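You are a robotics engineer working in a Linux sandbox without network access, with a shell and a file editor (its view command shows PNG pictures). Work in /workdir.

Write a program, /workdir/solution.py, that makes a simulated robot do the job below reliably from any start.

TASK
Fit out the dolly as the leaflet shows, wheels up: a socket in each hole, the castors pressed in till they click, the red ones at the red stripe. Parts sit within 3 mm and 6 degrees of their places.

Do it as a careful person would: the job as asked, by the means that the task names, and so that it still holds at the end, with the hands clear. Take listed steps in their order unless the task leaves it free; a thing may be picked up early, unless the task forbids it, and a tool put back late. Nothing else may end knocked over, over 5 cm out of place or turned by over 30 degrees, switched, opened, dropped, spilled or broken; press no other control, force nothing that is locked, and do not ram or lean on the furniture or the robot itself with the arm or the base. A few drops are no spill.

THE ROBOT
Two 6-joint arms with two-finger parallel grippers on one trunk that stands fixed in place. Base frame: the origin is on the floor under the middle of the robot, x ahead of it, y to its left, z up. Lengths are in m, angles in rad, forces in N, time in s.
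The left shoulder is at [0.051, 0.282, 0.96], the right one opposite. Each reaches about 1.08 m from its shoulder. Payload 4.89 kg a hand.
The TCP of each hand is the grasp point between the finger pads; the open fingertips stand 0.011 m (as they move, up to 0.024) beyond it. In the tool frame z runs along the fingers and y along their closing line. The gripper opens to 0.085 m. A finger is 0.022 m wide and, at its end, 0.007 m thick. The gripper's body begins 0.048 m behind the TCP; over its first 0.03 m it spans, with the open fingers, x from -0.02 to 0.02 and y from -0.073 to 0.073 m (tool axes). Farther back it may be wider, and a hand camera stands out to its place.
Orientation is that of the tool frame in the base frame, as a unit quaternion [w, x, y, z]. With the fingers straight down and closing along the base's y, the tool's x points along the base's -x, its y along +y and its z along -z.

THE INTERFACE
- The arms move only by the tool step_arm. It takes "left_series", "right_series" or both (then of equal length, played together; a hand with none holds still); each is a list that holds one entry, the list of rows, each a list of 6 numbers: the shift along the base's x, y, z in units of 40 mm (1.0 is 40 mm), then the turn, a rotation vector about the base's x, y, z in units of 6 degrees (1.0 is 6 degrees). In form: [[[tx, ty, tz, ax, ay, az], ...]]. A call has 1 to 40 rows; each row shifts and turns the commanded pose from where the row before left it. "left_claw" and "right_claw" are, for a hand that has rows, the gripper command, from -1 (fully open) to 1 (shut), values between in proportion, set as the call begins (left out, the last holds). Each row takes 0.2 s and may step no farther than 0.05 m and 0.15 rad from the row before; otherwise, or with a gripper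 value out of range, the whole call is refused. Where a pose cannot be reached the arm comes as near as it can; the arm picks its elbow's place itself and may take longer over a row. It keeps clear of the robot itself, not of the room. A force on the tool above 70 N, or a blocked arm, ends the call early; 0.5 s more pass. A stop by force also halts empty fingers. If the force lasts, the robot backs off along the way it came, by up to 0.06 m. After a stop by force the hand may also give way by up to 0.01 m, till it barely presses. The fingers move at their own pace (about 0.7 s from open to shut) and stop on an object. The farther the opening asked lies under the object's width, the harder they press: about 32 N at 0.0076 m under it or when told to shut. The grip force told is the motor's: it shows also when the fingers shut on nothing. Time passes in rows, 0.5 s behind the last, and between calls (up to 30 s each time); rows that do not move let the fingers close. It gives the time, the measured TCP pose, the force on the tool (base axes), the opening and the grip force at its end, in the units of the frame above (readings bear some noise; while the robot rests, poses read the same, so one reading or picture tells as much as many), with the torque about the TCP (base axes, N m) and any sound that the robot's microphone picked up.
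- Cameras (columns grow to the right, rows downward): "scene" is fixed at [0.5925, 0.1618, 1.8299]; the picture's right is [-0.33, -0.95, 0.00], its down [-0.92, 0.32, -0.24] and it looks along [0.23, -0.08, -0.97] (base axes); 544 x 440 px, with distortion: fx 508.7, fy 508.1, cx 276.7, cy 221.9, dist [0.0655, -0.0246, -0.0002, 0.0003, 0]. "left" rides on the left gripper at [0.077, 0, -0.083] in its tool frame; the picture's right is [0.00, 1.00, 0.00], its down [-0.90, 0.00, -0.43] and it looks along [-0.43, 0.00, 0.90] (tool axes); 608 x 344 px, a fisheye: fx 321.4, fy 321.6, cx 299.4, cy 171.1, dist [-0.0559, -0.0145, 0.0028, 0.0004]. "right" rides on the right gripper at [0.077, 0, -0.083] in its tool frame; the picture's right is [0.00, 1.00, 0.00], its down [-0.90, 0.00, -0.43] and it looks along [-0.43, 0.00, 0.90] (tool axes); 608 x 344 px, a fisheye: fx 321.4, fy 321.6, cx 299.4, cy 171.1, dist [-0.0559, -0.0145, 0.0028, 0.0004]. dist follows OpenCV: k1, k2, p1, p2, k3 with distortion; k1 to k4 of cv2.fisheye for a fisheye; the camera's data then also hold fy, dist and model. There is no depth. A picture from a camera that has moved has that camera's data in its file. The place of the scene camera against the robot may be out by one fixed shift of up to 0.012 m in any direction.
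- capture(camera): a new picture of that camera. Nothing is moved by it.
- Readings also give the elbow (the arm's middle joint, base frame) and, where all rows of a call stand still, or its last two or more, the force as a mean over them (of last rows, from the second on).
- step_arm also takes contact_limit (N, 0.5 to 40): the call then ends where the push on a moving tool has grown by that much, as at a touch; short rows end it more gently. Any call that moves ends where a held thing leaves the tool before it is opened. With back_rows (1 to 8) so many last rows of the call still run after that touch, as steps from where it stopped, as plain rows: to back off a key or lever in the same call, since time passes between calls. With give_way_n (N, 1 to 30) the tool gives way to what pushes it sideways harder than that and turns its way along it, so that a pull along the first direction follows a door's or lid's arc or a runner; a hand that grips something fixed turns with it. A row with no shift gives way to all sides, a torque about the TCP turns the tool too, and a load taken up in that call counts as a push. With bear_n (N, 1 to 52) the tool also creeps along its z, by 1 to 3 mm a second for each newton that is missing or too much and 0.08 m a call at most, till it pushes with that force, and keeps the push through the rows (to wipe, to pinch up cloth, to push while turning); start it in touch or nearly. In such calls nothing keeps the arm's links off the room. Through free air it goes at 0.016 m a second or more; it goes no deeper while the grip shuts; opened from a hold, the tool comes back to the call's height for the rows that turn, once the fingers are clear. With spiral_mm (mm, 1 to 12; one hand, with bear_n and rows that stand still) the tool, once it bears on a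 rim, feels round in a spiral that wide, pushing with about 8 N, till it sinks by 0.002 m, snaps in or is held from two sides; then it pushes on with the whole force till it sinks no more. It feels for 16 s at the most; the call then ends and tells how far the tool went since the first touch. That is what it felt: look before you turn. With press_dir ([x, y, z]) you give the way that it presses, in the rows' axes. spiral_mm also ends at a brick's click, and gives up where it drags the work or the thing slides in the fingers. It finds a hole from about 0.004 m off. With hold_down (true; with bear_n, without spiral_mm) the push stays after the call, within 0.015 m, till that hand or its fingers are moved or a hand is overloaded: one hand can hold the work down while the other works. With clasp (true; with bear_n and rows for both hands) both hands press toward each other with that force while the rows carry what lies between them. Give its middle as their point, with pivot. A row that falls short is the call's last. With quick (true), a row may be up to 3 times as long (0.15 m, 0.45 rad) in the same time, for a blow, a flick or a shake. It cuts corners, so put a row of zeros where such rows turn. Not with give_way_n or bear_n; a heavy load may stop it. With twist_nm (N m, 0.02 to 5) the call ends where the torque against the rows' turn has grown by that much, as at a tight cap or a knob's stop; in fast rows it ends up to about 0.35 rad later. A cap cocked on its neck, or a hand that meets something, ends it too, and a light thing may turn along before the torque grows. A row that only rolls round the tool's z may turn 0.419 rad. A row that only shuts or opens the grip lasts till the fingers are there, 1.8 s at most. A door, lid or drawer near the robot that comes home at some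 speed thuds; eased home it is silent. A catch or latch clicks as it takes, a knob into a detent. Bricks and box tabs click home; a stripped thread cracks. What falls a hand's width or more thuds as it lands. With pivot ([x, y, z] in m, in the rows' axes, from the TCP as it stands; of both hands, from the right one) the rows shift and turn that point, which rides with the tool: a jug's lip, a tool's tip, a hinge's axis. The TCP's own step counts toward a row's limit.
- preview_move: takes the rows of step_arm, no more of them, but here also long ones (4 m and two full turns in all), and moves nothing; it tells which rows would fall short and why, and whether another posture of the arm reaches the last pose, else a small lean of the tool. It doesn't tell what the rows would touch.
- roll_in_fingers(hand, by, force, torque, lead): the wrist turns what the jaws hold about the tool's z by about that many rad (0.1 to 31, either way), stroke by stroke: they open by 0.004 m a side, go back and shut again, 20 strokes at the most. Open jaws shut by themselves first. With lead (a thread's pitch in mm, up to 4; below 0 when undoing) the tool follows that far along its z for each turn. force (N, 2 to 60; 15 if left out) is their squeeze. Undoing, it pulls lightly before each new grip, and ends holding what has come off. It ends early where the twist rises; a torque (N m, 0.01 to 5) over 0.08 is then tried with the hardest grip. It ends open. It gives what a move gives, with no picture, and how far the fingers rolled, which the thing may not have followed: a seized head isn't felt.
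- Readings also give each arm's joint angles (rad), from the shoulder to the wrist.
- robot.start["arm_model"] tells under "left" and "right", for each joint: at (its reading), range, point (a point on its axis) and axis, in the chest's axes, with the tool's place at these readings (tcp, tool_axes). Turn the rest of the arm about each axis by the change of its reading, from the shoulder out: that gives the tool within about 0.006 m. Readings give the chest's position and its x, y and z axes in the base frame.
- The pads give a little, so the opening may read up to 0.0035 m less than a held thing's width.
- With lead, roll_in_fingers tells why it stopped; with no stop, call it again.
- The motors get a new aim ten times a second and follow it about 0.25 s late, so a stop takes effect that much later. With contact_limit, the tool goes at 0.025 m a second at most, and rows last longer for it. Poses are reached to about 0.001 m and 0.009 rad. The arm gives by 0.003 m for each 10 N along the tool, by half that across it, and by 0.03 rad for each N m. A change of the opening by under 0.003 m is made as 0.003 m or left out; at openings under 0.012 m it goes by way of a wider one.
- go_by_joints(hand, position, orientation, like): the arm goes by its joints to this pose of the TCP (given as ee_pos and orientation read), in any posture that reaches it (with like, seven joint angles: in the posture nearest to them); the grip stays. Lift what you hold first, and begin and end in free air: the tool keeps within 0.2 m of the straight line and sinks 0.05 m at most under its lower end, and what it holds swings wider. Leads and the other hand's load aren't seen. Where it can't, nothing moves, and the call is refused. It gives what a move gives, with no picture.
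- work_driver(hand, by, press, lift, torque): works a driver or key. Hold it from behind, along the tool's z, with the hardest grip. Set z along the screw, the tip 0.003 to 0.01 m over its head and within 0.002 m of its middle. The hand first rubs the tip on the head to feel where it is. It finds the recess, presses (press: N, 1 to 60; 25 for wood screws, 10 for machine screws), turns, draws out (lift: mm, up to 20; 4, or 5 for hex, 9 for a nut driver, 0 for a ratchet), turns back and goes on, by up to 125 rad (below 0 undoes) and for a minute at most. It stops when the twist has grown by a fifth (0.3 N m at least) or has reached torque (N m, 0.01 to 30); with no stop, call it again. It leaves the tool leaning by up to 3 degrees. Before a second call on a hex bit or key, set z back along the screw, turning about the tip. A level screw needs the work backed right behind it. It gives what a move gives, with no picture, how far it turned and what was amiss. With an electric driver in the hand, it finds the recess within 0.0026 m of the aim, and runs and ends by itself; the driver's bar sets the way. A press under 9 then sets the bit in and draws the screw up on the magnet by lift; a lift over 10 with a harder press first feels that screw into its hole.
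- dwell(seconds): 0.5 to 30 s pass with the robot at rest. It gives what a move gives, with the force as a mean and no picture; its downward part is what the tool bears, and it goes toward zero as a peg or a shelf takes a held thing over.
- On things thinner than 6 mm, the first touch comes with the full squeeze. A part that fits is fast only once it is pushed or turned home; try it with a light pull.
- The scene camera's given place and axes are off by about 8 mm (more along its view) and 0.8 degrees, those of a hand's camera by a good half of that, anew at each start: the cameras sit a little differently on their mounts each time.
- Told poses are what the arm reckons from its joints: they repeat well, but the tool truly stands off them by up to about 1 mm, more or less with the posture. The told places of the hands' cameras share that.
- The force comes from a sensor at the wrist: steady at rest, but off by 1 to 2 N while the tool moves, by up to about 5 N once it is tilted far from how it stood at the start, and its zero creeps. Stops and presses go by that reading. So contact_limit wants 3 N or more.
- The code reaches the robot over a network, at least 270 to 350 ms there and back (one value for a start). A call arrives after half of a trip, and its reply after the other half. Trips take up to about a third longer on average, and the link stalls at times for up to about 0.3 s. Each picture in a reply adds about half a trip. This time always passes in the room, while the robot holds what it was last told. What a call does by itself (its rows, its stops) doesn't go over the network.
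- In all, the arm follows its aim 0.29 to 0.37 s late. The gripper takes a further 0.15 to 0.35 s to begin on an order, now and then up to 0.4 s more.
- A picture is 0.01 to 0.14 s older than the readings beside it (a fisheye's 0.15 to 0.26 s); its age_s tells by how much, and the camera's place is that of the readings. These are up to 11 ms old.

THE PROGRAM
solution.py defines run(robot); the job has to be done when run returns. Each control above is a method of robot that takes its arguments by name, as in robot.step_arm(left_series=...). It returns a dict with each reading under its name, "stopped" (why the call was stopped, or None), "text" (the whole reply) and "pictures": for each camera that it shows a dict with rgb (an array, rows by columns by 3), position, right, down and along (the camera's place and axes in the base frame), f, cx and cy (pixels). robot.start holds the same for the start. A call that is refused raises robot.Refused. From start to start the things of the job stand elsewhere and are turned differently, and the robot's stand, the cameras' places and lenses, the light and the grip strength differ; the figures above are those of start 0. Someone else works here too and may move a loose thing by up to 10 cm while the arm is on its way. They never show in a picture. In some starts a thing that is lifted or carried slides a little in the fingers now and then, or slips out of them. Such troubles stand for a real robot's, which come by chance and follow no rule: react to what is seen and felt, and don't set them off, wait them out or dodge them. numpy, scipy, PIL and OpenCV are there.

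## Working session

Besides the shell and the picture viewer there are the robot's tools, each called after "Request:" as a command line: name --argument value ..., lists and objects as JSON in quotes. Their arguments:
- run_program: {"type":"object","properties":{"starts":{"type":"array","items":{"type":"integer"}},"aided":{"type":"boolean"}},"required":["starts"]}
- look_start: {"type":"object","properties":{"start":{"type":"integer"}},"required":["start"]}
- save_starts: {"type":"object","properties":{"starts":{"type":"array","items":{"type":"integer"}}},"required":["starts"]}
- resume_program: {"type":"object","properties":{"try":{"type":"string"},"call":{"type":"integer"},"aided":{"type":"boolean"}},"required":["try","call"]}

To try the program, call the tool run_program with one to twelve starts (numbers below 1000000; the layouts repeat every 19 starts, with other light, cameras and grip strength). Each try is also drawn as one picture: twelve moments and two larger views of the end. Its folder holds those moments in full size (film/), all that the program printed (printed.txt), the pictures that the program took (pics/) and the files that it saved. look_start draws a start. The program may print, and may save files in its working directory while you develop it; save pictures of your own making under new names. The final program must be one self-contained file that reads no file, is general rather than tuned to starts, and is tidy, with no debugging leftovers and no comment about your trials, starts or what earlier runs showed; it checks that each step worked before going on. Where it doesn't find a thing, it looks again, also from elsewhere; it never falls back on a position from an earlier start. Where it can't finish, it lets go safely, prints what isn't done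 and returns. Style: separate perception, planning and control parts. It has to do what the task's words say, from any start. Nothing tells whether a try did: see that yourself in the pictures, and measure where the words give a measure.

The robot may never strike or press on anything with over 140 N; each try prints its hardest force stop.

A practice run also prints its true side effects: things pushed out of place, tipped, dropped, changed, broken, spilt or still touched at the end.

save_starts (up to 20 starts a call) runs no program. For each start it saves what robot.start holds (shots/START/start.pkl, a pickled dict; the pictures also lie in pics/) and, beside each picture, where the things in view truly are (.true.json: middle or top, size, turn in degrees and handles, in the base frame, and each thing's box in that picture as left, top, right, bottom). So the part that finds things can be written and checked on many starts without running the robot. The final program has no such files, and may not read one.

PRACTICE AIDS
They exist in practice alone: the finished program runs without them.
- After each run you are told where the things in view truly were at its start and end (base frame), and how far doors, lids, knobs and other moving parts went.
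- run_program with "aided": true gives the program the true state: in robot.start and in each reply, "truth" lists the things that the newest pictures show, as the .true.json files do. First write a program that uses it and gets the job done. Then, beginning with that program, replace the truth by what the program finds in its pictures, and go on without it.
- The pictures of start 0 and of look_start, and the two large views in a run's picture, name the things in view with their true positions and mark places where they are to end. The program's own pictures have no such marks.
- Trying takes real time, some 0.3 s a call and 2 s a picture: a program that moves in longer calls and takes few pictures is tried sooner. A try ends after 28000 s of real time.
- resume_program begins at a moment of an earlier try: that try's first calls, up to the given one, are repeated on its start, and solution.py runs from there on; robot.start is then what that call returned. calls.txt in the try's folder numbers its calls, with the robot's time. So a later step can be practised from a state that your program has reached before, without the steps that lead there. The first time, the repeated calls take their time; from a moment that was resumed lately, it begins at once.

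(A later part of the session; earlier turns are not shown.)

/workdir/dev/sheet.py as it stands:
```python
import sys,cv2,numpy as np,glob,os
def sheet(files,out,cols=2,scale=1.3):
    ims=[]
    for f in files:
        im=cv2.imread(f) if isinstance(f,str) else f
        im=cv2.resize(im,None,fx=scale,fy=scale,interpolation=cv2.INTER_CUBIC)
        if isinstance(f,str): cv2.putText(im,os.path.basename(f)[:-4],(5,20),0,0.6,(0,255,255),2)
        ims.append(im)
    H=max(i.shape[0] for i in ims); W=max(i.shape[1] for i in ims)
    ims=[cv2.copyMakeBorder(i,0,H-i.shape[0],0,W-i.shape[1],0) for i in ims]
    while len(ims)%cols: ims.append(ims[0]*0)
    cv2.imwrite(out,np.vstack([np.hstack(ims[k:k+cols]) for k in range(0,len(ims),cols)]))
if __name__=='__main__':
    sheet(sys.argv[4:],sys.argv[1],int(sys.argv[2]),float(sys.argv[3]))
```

```bash
cd /workdir/runs/006_start0; grep -v "0.851, -0.152\|0.762, -0.139\|0.834, 0.474" printed.txt | cut -c1-300 | head -36; python3 ../../dev/sheet.py ../../v/a.png 3 1.0 $(ls pics/*left.png | tail -n 13 | sed -n '1p;3p;5p;7p;9,13p')
```

```text
left t 93.7 n 1 err [0.1 0.  0.6] [-0.03 -0.02  0.11] F [0.1, -1.1, -1.4] w 0.07 None [] dt 0.3
left t 96.3 n 6 err [ 0.2 -0.6 -0.5] [-0.03 -0.02  0.11] F [-0.1, -0.3, -0.8] w 0.07 None [] dt 0.6
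   grip t 98.7 p [0.8921, 0.3964, 0.8269] F [-0.1, -0.6, -0.9] M [0.07, -0.04, -0.01] w 0.0495 32.4 stop None []
   up t 100.4 p [0.8922, 0.3966, 0.8316] F [0.3, -0.5, -2.3] M [0.06, 0.0, -0.02] w 0.0495 31.7 stop None []
     truth grey castor [0.896, 0.399, 0.806] -90.0 0 [0.761, 0.852]
   up t 102.7 p [0.8922, 0.3966, 0.8367] F [0.3, -0.7, -2.3] M [0.06, 0.0, -0.02] w 0.0495 32.1 stop None []
     truth grey castor [0.896, 0.399, 0.811] -90.0 0 [0.766, 0.857]
   up t 105.5 p [0.8922, 0.3966, 0.8417] F [-0.2, -0.5, -1.2] M [0.06, -0.04, -0.03] w 0.0493 31.5 stop None []
     truth grey castor [0.895, 0.399, 0.801] -92.0 0 [0.756, 0.847]
   up t 107.7 p [0.8923, 0.3966, 0.8463] F [0.4, -0.3, -2.5] M [0.03, 0.0, -0.04] w 0.0493 31.5 stop None []
     truth grey castor [0.895, 0.399, 0.806] -92.0 0 [0.761, 0.852]
   up t 109.8 p [0.8926, 0.3966, 0.8515] F [-0.2, -0.6, -2.1] M [0.08, -0.05, -0.01] w 0.0493 31.4 stop None []
     truth grey castor [0.895, 0.399, 0.811] -92.0 0 [0.766, 0.857]
   up t 112.0 p [0.8927, 0.3968, 0.8566] F [0.3, -0.5, -2.3] M [0.06, -0.01, -0.04] w 0.0493 31.2 stop None []
     truth grey castor [0.895, 0.399, 0.816] -92.0 0 [0.771, 0.862]
   up t 114.1 p [0.892, 0.3969, 0.8618] F [0.1, -0.8, -2.3] M [0.08, -0.03, 0.0] w 0.0493 31.4 stop None []
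     truth grey castor [0.894, 0.399, 0.822] -92.0 0 [0.776, 0.867]
   up t 116.3 p [0.8922, 0.3968, 0.8669] F [0.1, -0.6, -2.5] M [0.08, -0.05, -0.02] w 0.0493 31.9 stop None []
     truth grey castor [0.895, 0.399, 0.827] -92.0 0 [0.781, 0.872]
left t 119.7 n 7 err [-0.3  3.1  1.9] [ 1.34 -0.27 -0.12] F [-0.6, 7.6, 1.1] w 0.0484 None [] dt 1.2
left t 121.5 n 2 err [ 1.3 -4.6  9.4] [-1.44 -0.96 -0.39] F [1.9, -3.0, 15.7] w 0.0488 None [] dt 1.0
     truth grey castor [0.922, 0.196, 0.831] -92.0 13 [0.78, 0.883]
   down t 123.7 p [0.9198, 0.1898, 0.8708] F [1.8, -4.4, 18.6] M [0.25, -0.08, -0.06] w 0.0488 30.2 stop None []
   down t 125.4 p [0.92, 0.1891, 0.8697] F [1.7, -6.4, 20.8] M [0.17, -0.15, -0.08] w 0.0488 30.1 stop None []
   down t 127.1 p [0.9207, 0.1878, 0.868] F [2.4, -8.5, 23.3] M [0.15, -0.19, -0.08] w 0.0493 30.8 stop None []
   down t 128.7 p [0.9207, 0.1873, 0.8662] F [3.6, -11.0, 25.0] M [0.09, -0.29, -0.1] w 0.0493 30.6 stop None []
   down t 130.4 p [0.9191, 0.1922, 0.8461] F [-0.2, -1.6, -0.1] M [0.16, -0.07, 0.02] w 0.0493 31.7 stop None []
   down t 132.0 p [0.9196, 0.192, 0.8455] F [0.8, -2.0, 3.9] M [0.25, -0.07, -0.02] w 0.0493 31.3 stop None []
   down t 133.8 p [0.9197, 0.1918, 0.845] F [3.1, -3.2, 8.2] M [0.35, -0.2, -0.1] w 0.0493 32.0 stop None []
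   down t 135.4 p [0.9193, 0.1924, 0.8391] F [2.0, -0.8, 4.1] M [0.3, -0.03, -0.09] w 0.0493 31.7 stop None []
   down t 137.0 p [0.9197, 0.1925, 0.8367] F [3.3, -1.1, 6.2] M [0.43, 0.0, -0.1] w 0.0493 31.8 stop None []
   down t 138.7 p [0.9199, 0.1925, 0.8362] F [4.2, -3.2, 9.2] M [0.48, 0.01, -0.07] w 0.0493 31.6 stop None []
   down t 140.3 p [0.9204, 0.1922, 0.8353] F [4.3, -3.0, 12.5] M [0.58, 0.13, -0.09] w 0.0493 31.6 stop None []
   down t 141.9 p [0.9206, 0.1919, 0.8343] F [5.2, -2.0, 16.5] M [0.8, 0.19, -0.16] w 0.0493 31.7 stop None []
   down t 143.5 p [0.9218, 0.1918, 0.8329] F [6.9, -2.3, 17.6] M [0.82, 0.06, -0.25] w 0.0493 31.6 stop None []
   down t 145.1 p [0.9215, 0.1922, 0.8323] F [8.4, -3.1, 20.3] M [0.91, 0.08, -0.27] w 0.0493 32.0 stop None []
```

View /workdir/v/a.png

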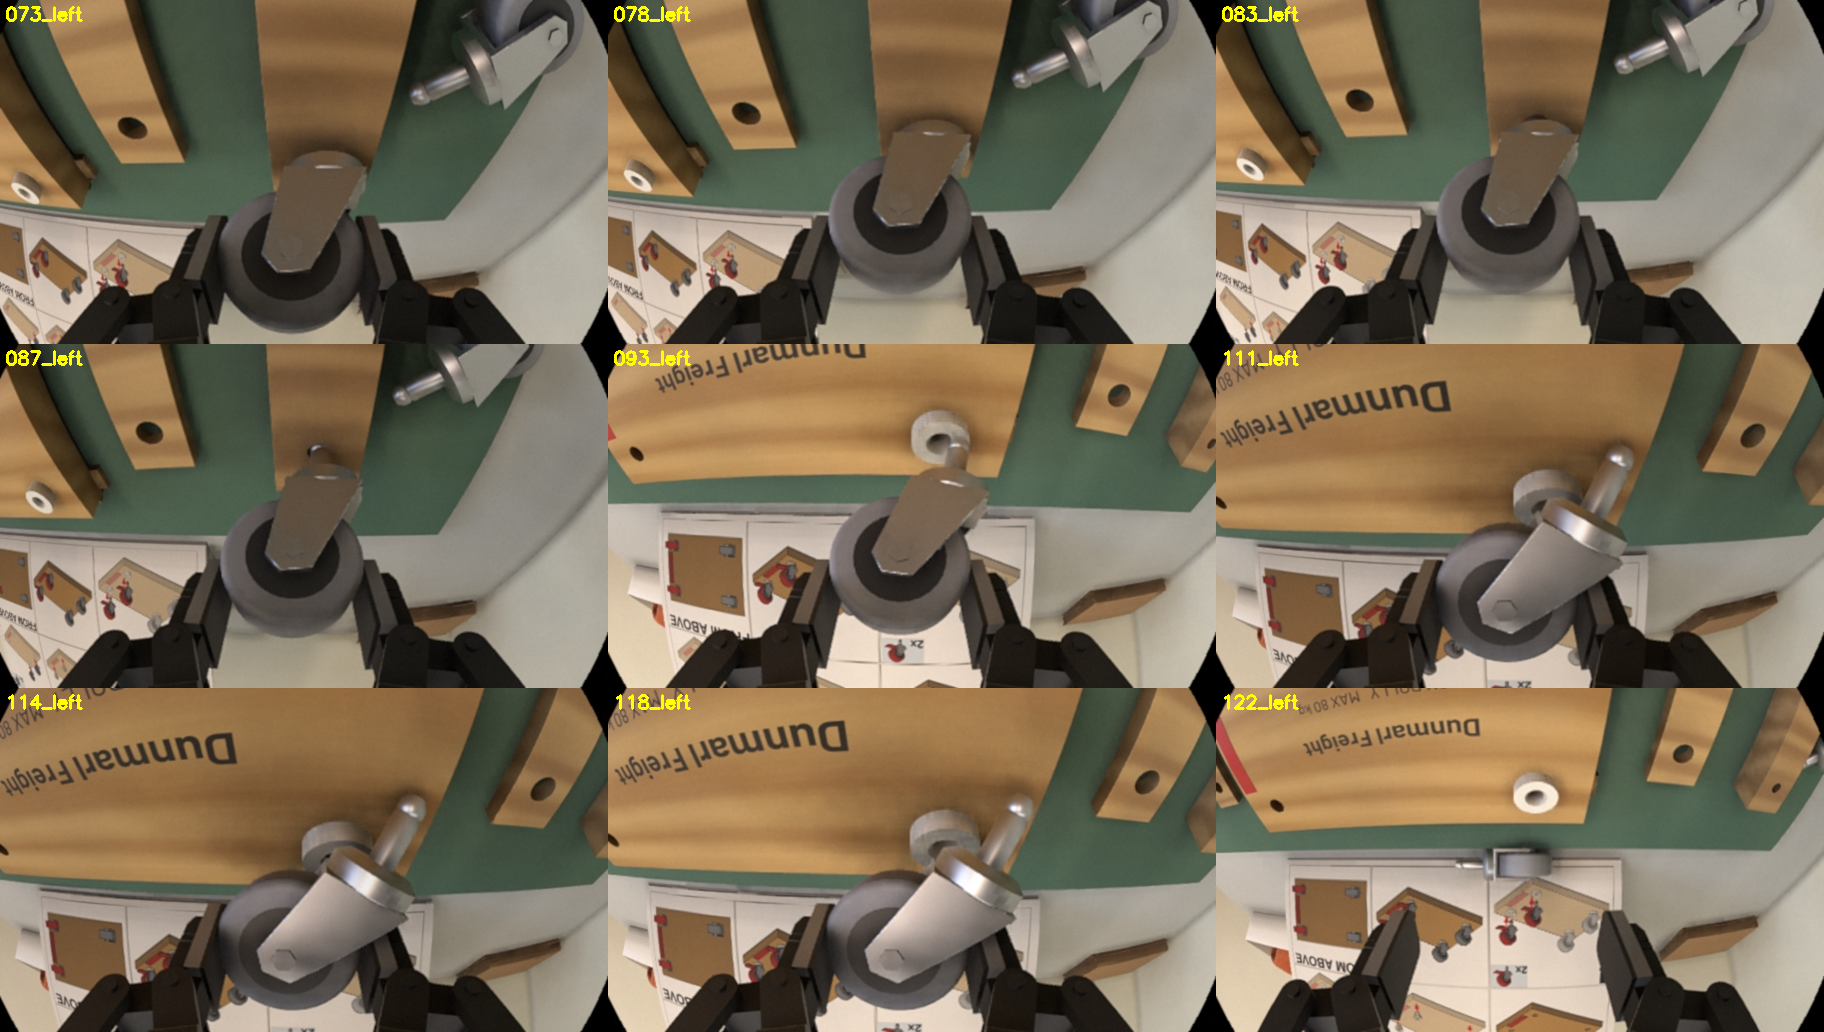

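```bash
cd /workdir; ls; ls dev runs v | head -100; cat dev/base.py
```

```text
dev
pics
runs
shots
solution.py
start0
v
dev:
base.py
cam0.py
eng0.py
m1.py
m2.py
m3.py
models0.py
sheet.py
x1.pkl
x2.pkl
x3.pkl

runs:
002_start15
003_start0
005_start0
006_start0

v:
a.png
b.png
c.png
s0.png
s14.png
s15.png
s17.png
s8.png
scenes0.png
scenes12.png
scenes18.png
scenes6.png
import numpy as np, pickle, time, os, sys
from scipy.spatial.transform import Rotation as Rot
def q2R(q): return Rot.from_quat([q[1],q[2],q[3],q[0]]).as_matrix()
R0=np.diag([-1.,1,-1])
def Rz(a): return Rot.from_rotvec([0,0,np.radians(a)]).as_matrix()
def Ry(a): return Rot.from_rotvec([0,np.radians(a),0]).as_matrix()
def Rx(a): return Rot.from_rotvec([np.radians(a),0,0]).as_matrix()
class Dev:
    def __init__(s,robot):
        s.r=robot; s.last=robot.start; s.log=[]
    def pose(s,h): return np.array(s.last[h+'_ee_pos']),q2R(s.last[h+'_orientation'])
    def step(s,**kw):
        t=time.time()
        s.last=s.r.step_arm(**kw)
        s.dt=time.time()-t
        return s.last
    def move(s,h,p,R,claw=None,v=0.04,w=0.12,settle=2,**kw):
        p0,Rc=s.pose(h)
        d=np.array(p)-p0; rv=Rot.from_matrix(R@Rc.T).as_rotvec()
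        n=int(max(1,np.ceil(max(np.linalg.norm(d)/v,np.linalg.norm(rv)/w))))
        rows=[list(map(float,np.r_[d/n/0.04,rv/n/np.radians(6)]))]*n+[[0.]*6]*settle
        a={h+'_series':[rows]}
        if claw is not None: a[h+'_claw']=claw
        s.step(**a,**kw)
        p1,R1=s.pose(h)
        print(h,'t',s.last['t'],'n',n,'err',np.round((p1-p)*1000,1),np.round(np.degrees(Rot.from_matrix(R1@R.T).as_rotvec()),2),'F',s.last[h+'_contact_force'],'w',s.last[h+'_grip_width'],s.last['stopped'],list(s.last.get('pictures',{})),'dt %.1f'%s.dt)
        return s.last
    def snap(s,cam,tag=''):
        r=s.r.capture(camera=cam)
        s.log.append(dict(tag=tag,cam=cam,reply=r,state={k:v for k,v in s.last.items() if k!='pictures'}))
        return r
    def look(s,h,target,dist,yaw,pitch,tag='',claw=None):
        # camera axis through target; pitch = tool lean
        R=Rz(yaw)@Ry(-pitch)@R0
        al=R@np.array([-0.43,0,0.903]); cp=np.array(target)-dist*al
        p=cp-R@np.array([0.077,0,-0.083])
        s.move(h,p,R,claw=claw)
        return s.snap(h,tag)
    def save(s): pickle.dump(s.log,open('log.pkl','wb'))
def claw(w): return float(np.clip(1-w/0.0425,-1,1))
def rep(d,h,tag=''):
    r=d.last; extra=[l for l in r['text'].split('\n') if not any(l.startswith(k) for k in ('t:','left_','right_','chest','left joints','right joints'))]
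    print('  ',tag,'t',r['t'],'p',r[h+'_ee_pos'],'F',r[h+'_contact_force'],'M',r[h+'_moment'],'w',r[h+'_grip_width'],r[h+'_gripper_force'],'stop',r['stopped'],extra)
def rows(d,h,shift,n=1,still=2,tag='',**kw):
    rr=[[float(v/n/0.04) for v in shift]+[0.,0,0]]*n+[[0.]*6]*still
    d.step(**{h+'_series':[rr]},**kw); rep(d,h,tag)
def grip(d,h,w):
    d.step(**{h+'_series':[[[0.]*6]*4],h+'_claw':claw(w)}); rep(d,h,'grip')
def truth(d,cam,name):
    r=d.snap(cam,name)
    for t in r.get('truth',[]):
        if name in t['name']: print('     truth',t['name'],t['centre'],t['yaw'],t['tilt'],t['foot_top_z'])
```

```bash
cd /workdir; cat dev/eng0.py; cat dev/models0.py; cat dev/m3.py; cat dev/cam0.py dev/sheet.py
```

```text
"""measuring engine (development only)"""
import numpy as np, cv2, pickle
from scipy.spatial import ConvexHull
from scipy.spatial.transform import Rotation
from scipy import ndimage
def turn(v): return Rotation.from_rotvec(v).as_matrix()
def frame(R=None,p=(0,0,0)):
    T=np.eye(4); T[:3,3]=p
    if R is not None: T[:3,:3]=R
    return T
def moved(T,P): return P@T[:3,:3].T+T[:3,3]
def twist(x): return frame(turn(x[3:6]),x[:3])
inv=np.linalg.inv
def box(x,y,z): return np.array([(a,b,c) for a in x for b in y for c in z],float)
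def lathe(profile,n=40,axis=2,centre=(0,0,0)):
    a=np.arange(n)*2*np.pi/n
    P=np.concatenate([np.c_[r*np.cos(a),r*np.sin(a),np.full(n,h)] for r,h in profile])
    if axis==1: P=P[:,[0,2,1]]
    return P+centre
def prism(outline,y): return np.array([(x,b,z) for x,z in outline for b in y],float)
class Solid:
    def __init__(s,V,material,creases=True,step=0.002):
        s.V=V; s.material=material
        h=ConvexHull(V)
        s.planes,face=np.unique(h.equations.round(6)+0.0,axis=0,return_inverse=True); face=face.ravel()
        I=[];J=[];Tt=[];F=[]
        for f,(tri,nb) in enumerate(zip(h.simplices,h.neighbors)):
            for k in range(3):
                g=nb[k]
                if g>f and h.equations[f,:3]@h.equations[g,:3]<1-1e-6:
                    i,j=np.delete(tri,k); n=max(1,int(round(np.linalg.norm(V[i]-V[j])/step)))
                    for t in (np.arange(n)+.5)/n: I.append(i);J.append(j);Tt.append(t);F.append((face[f],face[g]))
        s.i,s.j,s.t,s.f=map(np.array,(I,J,Tt,F))
        s.P=s.pts(V); s.D=V[s.j]-V[s.i]; s.D/=np.linalg.norm(s.D,axis=1)[:,None]
        n=s.planes[:,:3]; s.sharp=((n[s.f[:,0]]*n[s.f[:,1]]).sum(1)<0.55)&creases
        s.N=n[s.f[:,0]]+n[s.f[:,1]]; s.N/=np.linalg.norm(s.N,axis=1)[:,None]
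        s.c=(V.min(0)+V.max(0))/2; s.r=np.linalg.norm(V-s.c,axis=1).max()
    def pts(s,V): return V[s.i]*(1-s.t[:,None])+V[s.j]*s.t[:,None]
    def hit(s,eye,P):
        """fraction of way eye->P at which ray enters (inf if never)"""
        D=P-eye; out=np.full(len(P),np.inf)
        L=np.linalg.norm(D,axis=1); near=np.linalg.norm(np.cross(D,s.c-eye),axis=1)<s.r*L
        if near.any():
            a=s.planes[:,:3]@eye+s.planes[:,3]; b=D[near]@s.planes[:,:3].T
            with np.errstate(divide='ignore',invalid='ignore'): t=-a/b
            lo=np.where(b<0,t,-np.inf).max(1); hi=np.where(b>0,t,np.inf).min(1)
            out[near]=np.where((lo<hi)&(lo>0),lo,np.inf)
        return out
class View:
    def __init__(s,p,hand=None):
        s.p=p; s.rgb=p['rgb']; s.hand=hand
        R=np.array([p['right'],p['down'],p['along']]).T; u,_,vt=np.linalg.svd(R)
        s.told=frame(u@vt,p['position']); s.T=s.told.copy()
        s.im=cv2.GaussianBlur(np.sqrt(s.rgb.astype(np.float32)/255),(0,0),0.6)
    def pix(s,c):
        p=s.p; d=p['dist']
        if p['model']=='fisheye':
            r=np.hypot(c[...,0],c[...,1])+1e-12; th=np.arctan2(r,c[...,2]); t2=th*th
            k=th*(1+t2*(d[0]+t2*(d[1]+t2*(d[2]+t2*d[3]))))/r
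            x,y=c[...,0]*k,c[...,1]*k
        else:
            x,y=c[...,0]/c[...,2],c[...,1]/c[...,2]; r2=x*x+y*y; k=1+r2*(d[0]+r2*(d[1]+r2*d[4]))
            x,y=x*k,y*k
        return np.stack([p['f']*x+p['cx'],p['fy']*y+p['cy']],-1)
def contour(solids,view,M,others=()):
    """M: camera from model. returns list of (solid index, sample idx)"""
    eye=inv(M)[:3,3]; out=[]
    for k,s in enumerate(solids):
        fr=(s.planes[:,:3]@eye+s.planes[:,3]>0)[s.f]
        idx=np.nonzero((fr[:,0]!=fr[:,1])|(fr[:,0]&s.sharp))[0]
        out.append(np.c_[np.full(len(idx),k),idx])
    out=np.concatenate(out)
    P=np.array([solids[k].P[i]+solids[k].N[i]*3e-4 for k,i in out])
    ok=np.ones(len(P),bool)
    for s in solids: ok&=s.hit(eye,P)>1
    for ss,Mo in others:
        X=inv(Mo)@M; e2=inv(Mo)[:3,3]; P2=moved(X,P)
        for s in ss: ok&=s.hit(e2,P2)>1
    uv=view.pix(moved(M,P)); H,W=view.rgb.shape[:2]
    ok&=(uv[:,0]>6)&(uv[:,0]<W-7)&(uv[:,1]>6)&(uv[:,1]<H-7)&(np.hypot(uv[:,0]-W/2,uv[:,1]-H/2)<310)
    return out[ok]
def match(view,M,P,D,L):
    uv=view.pix(moved(M,P)); t=view.pix(moved(M,P+D*1e-4))-uv; t/=np.linalg.norm(t,axis=1)[:,None]+1e-12
    n=np.c_[-t[:,1],t[:,0]]; s=np.arange(-L-1,L+1.01,0.5)
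    prof=0
    for a in (-1,0,1):
        q=(uv[:,None]+s[None,:,None]*n[:,None]+a*t[:,None]).astype(np.float32)
        prof=prof+cv2.remap(view.im,q[...,0],q[...,1],cv2.INTER_CUBIC)/3
    g=np.linalg.norm(prof[:,2:]-prof[:,:-2],axis=2); s=s[1:-1]
    pk=(g[:,1:-1]>=g[:,2:])&(g[:,1:-1]>g[:,:-2])
    sc=np.where(pk,np.minimum(g[:,1:-1],0.08)*np.exp(-0.5*(s[1:-1]/(0.7*L))**2),0)
    k=sc.argmax(1)+1; r=np.arange(len(P)); a,b,c=g[r,k-1],g[r,k],g[r,k+1]
    off=s[k]+0.25*(a-c)/np.minimum(a-2*b+c,-1e-9)
    w=np.clip((b-0.012)/0.04,0,1)*(sc.max(1)>0)
    return uv+np.clip(off,-L,L)[:,None]*n,n,w
def draw(view,items,scale=2,crop=None):
    im=cv2.resize(view.rgb[:,:,::-1],None,fx=scale,fy=scale,interpolation=cv2.INTER_CUBIC)
    allp=[]
    for solids,M,others in items:
        c=contour(solids,view,M,others)
        if not len(c): continue
        P=np.array([solids[k].P[i] for k,i in c]); uv=(view.pix(moved(M,P))+0.5)*scale-0.5; allp.append(uv)
        for u in uv: cv2.circle(im,tuple(np.round(u).astype(int)),1,(255,255,0),-1)
    if crop and allp:
        c=(allp[0].min(0)+allp[0].max(0))/2
        im=cv2.getRectSubPix(im,(crop,crop),tuple(c))
    return im
def solve(builders,jobs,x0,sig,Ls,verbose=False):
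    """builders: name -> f(x)-> list of (V,material,creases,step); jobs(x)-> list of (view,name,M,others[(name,M)])"""
    keys=list(x0); x=dict(x0); free=[k for k in keys if sig.get(k,0)>0]
    for L in Ls:
        S={n:[Solid(*a) for a in b(x)] for n,b in builders.items()}
        C=[]
        for view,n,M,oth in jobs(x):
            c=contour(S[n],view,M,[(S[a],b) for a,b in oth])
            if len(c)==0: C.append(None); continue
            P=np.array([S[n][k].P[i] for k,i in c]); D=np.array([S[n][k].D[i] for k,i in c])
            off=np.cumsum([0]+[len(s.P) for s in S[n]])
            C.append((off[c[:,0]]+c[:,1],)+match(view,M,P,D,L))
        def res(x):
            PP={n:np.concatenate([s.pts(a[0]) for s,a in zip(S[n],b(x))]) for n,b in builders.items()}
            return np.concatenate([((v.pix(moved(M,PP[n][c[0]]))-c[1])*c[2]).sum(1) for (v,n,M,_),c in zip(jobs(x),C) if c is not None])
        w0=np.concatenate([c[3] for c in C if c is not None])
        r=res(x); J=np.array([(res({**x,k:x[k]+1e-5})-r)/1e-5 for k in free]).T
        d=np.zeros(len(free)); pr=np.array([1/sig[k]**2 for k in free]); dx=np.array([x[k]-x0[k] for k in free])
        for it in range(8):
            e=r+J@d; w=w0/(1+(e/(0.25*L))**2)**2/0.5**2
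            H=J.T@(J*w[:,None])+np.diag(pr); d=-np.linalg.solve(H,J.T@(w*r)+pr*dx)
        for k,v in zip(free,d): x[k]+=v
        if verbose: print('L',L,'n',len(r),'med',np.median(np.abs(e[w0>.3])).round(3))
    return x,dict(zip(free,np.sqrt(np.diag(np.linalg.inv(H)))))
from eng0 import *
a=np.arctan2(0.43,0.9028)
MOUNT=frame(np.array([[0,1,0],[-np.cos(a),0,-np.sin(a)],[-np.sin(a),0,np.cos(a)]]).T,(0.077,0,-0.083))
BD=dict(hx=0.11,hy=0.0675,hr=0.008,sx=0.215,sy=-0.005,sw=0.022,sl=0.075,sh=0.012,shr=0.0085,cx=0.31,cw=0.022,cl=0.075,ch=0.03,chr=0.0055,rh=0.045,
        st0=0.121,st1=0.139,stl=0.045,mx=0.43,my=0.17,dx=0.145,dy=0.1,dz=0.028)
def board(d):
    S=[(box((-d['mx'],d['mx']),(-d['my'],d['my']),(-0.012,0)),'mat',True,0.01),(box((-d['dx'],d['dx']),(-d['dy'],d['dy']),(0,d['dz'])),'wood',True,0.005),
       (box((d['st0'],d['st1']),(-d['stl'],d['stl']),(d['dz'],d['dz']+1e-4)),'red',False,0.004)]
    def hole(x,y,z,r): return (lathe([(r,z),(r,z+1e-4)],24,2,(x,y,0)),'hole',False,0.003)
    for s in (-1,1):
        for k in 'sc':
            S.append((box((s*d[k+'x']-d[k+'w'],s*d[k+'x']+d[k+'w']),(d['sy']-d[k+'l'],d['sy']+d[k+'l']),(0,d[k+'h'])),'wood',True,0.005))
            for t in (-1,1): S.append(hole(s*d[k+'x'],d['sy']+t*d['rh'],d[k+'h'],d[k+'hr']))
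        for t in (-1,1): S.append(hole(s*d['hx'],t*d['hy'],d['dz'],d['hr']))
    return S
def tip(w): return 0.011+np.sqrt(0.0575**2-(w/2-0.0055)**2)-0.044
FD=dict(fw=0.011,ft=0.007,fz=0.0,fy=0.0,fl=0.0375)
def fingers(d,w=0.085):
    z=tip(w)+d['fz']; y=w/2+d['fy']
    return [(box((-d['fw'],d['fw']),(s*y,s*(y+d['ft'])),(z-d['fl'],z)),'pad',True,0.002) for s in (-1,1)]
def fingermask(d,w=0.085):
    z=tip(w); y=w/2
    S=[]
    for s in (-1,1):
        S.append((np.r_[box((-.013,.013),(s*(y-.002),s*(y+.009)),(z+.002,z-.039)),box((-.015,.015),(s*(y+.021),),(z-.039,z-.02))],'pad',True,0.002))
        S.append((box((-.021,.021),(s*(y-.003),s*(y+.036)),(z-.036,z-.07)),'pad',True,0.002))
    return S
CD=dict(wx=0.013,wz=0.040,wr=0.025,wt=0.010,wc=0.002,hub=0.016,hubt=0.0107,crr=0.016,cr0=0.0026,cr1=0.009,crr0=0.011,
        py=0.016,pt=0.002,p0x=-0.0122,p1x=0.016,pz=0.009,p2x=0.0217,p2z=0.042,p3x=0.0167,p3z=0.048,p4x=0.007,p4z=0.047,
        sr=0.005,sl=0.027,l0x=0.015,l0z=0.0095,l1x=0.0495,l1z=0.0155,lt=0.0015,lw=0.009)
def castor(d,red=True):
    c=(d['wx'],0,d['wz']); r,t,k=d['wr'],d['wt'],d['wc']
    S=[(lathe([(r-k,-t),(r-.3*k,-t+.3*k),(r,-t+k),(r,t-k),(r-.3*k,t-.3*k),(r-k,t)],48,1,c),'tyre',False,0.002),
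       (lathe([(d['hub'],-d['hubt']),(d['hub'],d['hubt'])],32,1,c),'hub',True,0.002),
       (lathe([(d['crr'],d['cr0']),(d['crr'],d['cr1'])],32),'steel',True,0.002),(lathe([(d['crr0'],0),(d['crr0'],d['cr0']+5e-4)],32),'steel',False,0.002),
       (lathe([(d['sr'],0.001),(d['sr'],-d['sl']+d['sr']),(d['sr']*.85,-d['sl']+d['sr']*.47),(d['sr']*.45,-d['sl']+d['sr']*.1),(d['sr']*.1,-d['sl'])],20),'steel',False,0.002)]
    o=[(d['p0x'],d['pz']),(d['p1x'],d['pz']),(d['p2x'],d['p2z']),(d['p3x'],d['p3z']),(d['p4x'],d['p4z'])]
    for s in (-1,1): S.append((prism(o,(s*d['py'],s*(d['py']-d['pt']))),'steel',False,0.002))
    if red:
        a=np.array([d['l0x'],d['l0z']]); b=np.array([d['l1x'],d['l1z']]); n=(b-a)[::-1]*[-1,1]; n*=d['lt']/np.linalg.norm(n)
        S.append((prism([a-n,a+n,b+n,b-n],(-d['lw'],d['lw'])),'tyre',True,0.002))
    return S
SD=dict(fr=0.014,fh=0.01,br=0.0075,br2=0.0075,ir=0.007)
def socket(d):
    return [(lathe([(d['fr'],0),(d['fr'],d['fh'])],40),'white',True,0.002),(lathe([(d['br2'],d['fh']-0.0292),(d['br'],0.0005)],24),'white',True,0.002),
            (lathe([(d['ir'],d['fh']),(d['ir'],d['fh']+1e-4)],24),'hole',False,0.002)]
def Rz(a): return turn([0,0,np.radians(a)])
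def get6(x,p): return np.array([x[p+str(i)] for i in range(6)])
import sys; sys.path.insert(0,'/workdir/dev')
from models0 import *
from sheet import sheet
np.set_printoptions(suppress=True,precision=2,linewidth=160)
log=pickle.load(open('runs/003_start0/log.pkl','rb'))
x2=pickle.load(open('dev/x2.pkl','rb'))
D=dict(left=np.array([2.56,-0.7,4.81,-3.5,4.33,0.91])/1000,right=np.array([-4.91,-1.22,-4.16,-1.68,-3.3,1.44])/1000)
V=[]
for e in log:
    if e['cam']=='scene': continue
    v=View(e['reply']['pictures'][e['cam']],e['cam']); st=e['state']; h=e['cam']
    v.tool=frame((v.told@inv(MOUNT))[:3,:3],st[h+'_ee_pos']); v.w=st[h+'_grip_width']; v.tag=e['tag']; v.T=v.tool@MOUNT@twist(D[h])
    if v.w>0.08 and e['tag'] not in ('leaflet','','deck'): V.append(v)
B=frame(Rz(-90),(0.855,0.1,0.752))
def lying(c,yaw,side):
    x=Rz(yaw)[:,0]; y=np.array([0,0,side*1.]); R=np.c_[x,y,np.cross(x,y)]
    return R
def at(R,c,red): return frame(R,np.array(c)-R@[0.017 if red else 0.011,0,0.0195])
parts=[('grey',at(Rz(-90),(0.895,0.399,0.801),0),'left'),('grey',at(lying(0,-142,1),(0.834,0.474,0.768),0),'left'),
       ('red',at(lying(0,-49,1),(0.838,-0.28,0.767),1),'right'),('red',at(lying(0,-65,1),(0.76,-0.308,0.767),1),'right')]
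for c,h in [((0.895,0.315),'left'),((0.748,0.318),'left'),((0.851,-0.152),'right'),((0.762,-0.139),'right')]: parts.append(('socket',frame(None,c+(0.772,)),h))
x0={**x2,**CD,**SD}; 
x0.update(sh=.010)
B0=dict(x2)
bl=dict(board=lambda d:board(B0),mask=fingermask,grey=lambda d:castor(d,False),red=castor,socket=socket)
sig={}
for k in range(8):
    for i in range(6): x0[f'p{k}_{i}']=0.; sig[f'p{k}_{i}']=0.003 if i<3 else (0.05 if k<4 else 1e-4)
for j in range(len(V)):
    for i in range(6): x0[f'v{j}_{i}']=0.; sig[f'v{j}_{i}']=0.0003 if i<3 else 0.001
def jobs(x):
    J=[]; P=[T@twist(get6(x,f'p{k}_')) for k,(n,T,h) in enumerate(parts)]
    for j,v in enumerate(V):
        C=inv(v.T@twist(get6(x,f'v{j}_')))
        for k,(n,T,h) in enumerate(parts):
            if h==v.hand and np.linalg.norm((C@P[k])[:3,3])<0.3 and (C@P[k])[2,3]>0.08:
                J.append((v,n,C@P[k],[('mask',C@v.tool),('board',C@B)]+[(parts[m][0],C@P[m]) for m in range(8) if m!=k and parts[m][2]==h]))
    return J
def show(x,out):
    S={n:[Solid(*a) for a in b(x)] for n,b in bl.items()}
    J=[j for j in jobs(x) if np.linalg.norm(j[2][:3,3])<0.23]
    sheet([draw(v,[(S[n],M,[(S[a],b) for a,b in o])],2.6,420) for v,n,M,o in J if n!='socket'][:16],out,4,1)
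    sheet([draw(v,[(S[n],M,[(S[a],b) for a,b in o])],4,400) for v,n,M,o in J if n=='socket'][:8],'v/b.png',4,1)
if __name__=='__main__':
    show(x0,'v/c.png')
    x,s=solve(bl,jobs,x0,sig,[6,4],True)
    for k in {**CD,**SD}: sig[k]=0.002
    for k in ('sl','wz','wx'): sig[k]=0.002
    sig['wz']=0; sig['l0x']=0; sig['pt']=0; sig['fh']=0.002; sig['wx']=0.0002
    x,s=solve(bl,jobs,x,sig,[6,5,4,3,3,2],True)
    print({k:(float(round(x[k]*1000,2)),float(round(s.get(k,0)*1000,2))) for k in {**CD,**SD}})
    for k in range(8): print(k,get6(x,f'p{k}_')*1000)
    pickle.dump(x,open('dev/x3.pkl','wb'))
    show(x,'v/a.png')
import numpy as np, cv2, pickle
def proj(p,X):
    R=np.array([p['right'],p['down'],p['along']]); c=(X-p['position'])@R.T
    d=np.array(p['dist'])
    if p['model']=='fisheye':
        r=np.hypot(c[...,0],c[...,1])+1e-12; th=np.arctan2(r,c[...,2]); t2=th*th
        s=th*(1+t2*(d[0]+t2*(d[1]+t2*(d[2]+t2*d[3]))))/r
        x,y=c[...,0]*s,c[...,1]*s
    else:
        x,y=c[...,0]/c[...,2],c[...,1]/c[...,2]; r2=x*x+y*y; k=1+r2*(d[0]+r2*(d[1]+r2*d[4]))
        x,y=x*k+2*d[2]*x*y+d[3]*(r2+2*x*x),y*k+d[2]*(r2+2*y*y)+2*d[3]*x*y
    return np.stack([p['f']*x+p['cx'],p['fy']*y+p['cy']],-1)
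def rect(p,z,x0,x1,y0,y1,res,grid=0.05):
    xs=np.arange(x1,x0,-res); ys=np.arange(y1,y0,-res)
    X=np.stack(np.broadcast_arrays(xs[:,None],ys[None,:],z),-1)
    uv=proj(p,X).astype(np.float32)
    im=cv2.remap(p['rgb'][:,:,::-1],uv[...,0],uv[...,1],cv2.INTER_CUBIC).copy()
    if grid:
        for x in np.arange(np.ceil(x0/grid)*grid,x1,grid):
            r=int(round((x1-x)/res)); im[min(r,len(im)-1),::4]=(255,255,0); cv2.putText(im,'%.2f'%x,(0,r),0,0.4,(255,255,0),1)
        for y in np.arange(np.ceil(y0/grid)*grid,y1,grid):
            c=int(round((y1-y)/res)); im[::4,min(c,im.shape[1]-1)]=(255,255,0); cv2.putText(im,'%.2f'%y,(c,10),0,0.4,(255,255,0),1)
    return im
import sys,cv2,numpy as np,glob,os
def sheet(files,out,cols=2,scale=1.3):
    ims=[]
    for f in files:
        im=cv2.imread(f) if isinstance(f,str) else f
        im=cv2.resize(im,None,fx=scale,fy=scale,interpolation=cv2.INTER_CUBIC)
        if isinstance(f,str): cv2.putText(im,os.path.basename(f)[:-4],(5,20),0,0.6,(0,255,255),2)
        ims.append(im)
    H=max(i.shape[0] for i in ims); W=max(i.shape[1] for i in ims)
    ims=[cv2.copyMakeBorder(i,0,H-i.shape[0],0,W-i.shape[1],0) for i in ims]
    while len(ims)%cols: ims.append(ims[0]*0)
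    cv2.imwrite(out,np.vstack([np.hstack(ims[k:k+cols]) for k in range(0,len(ims),cols)]))
if __name__=='__main__':
    sheet(sys.argv[4:],sys.argv[1],int(sys.argv[2]),float(sys.argv[3]))
```

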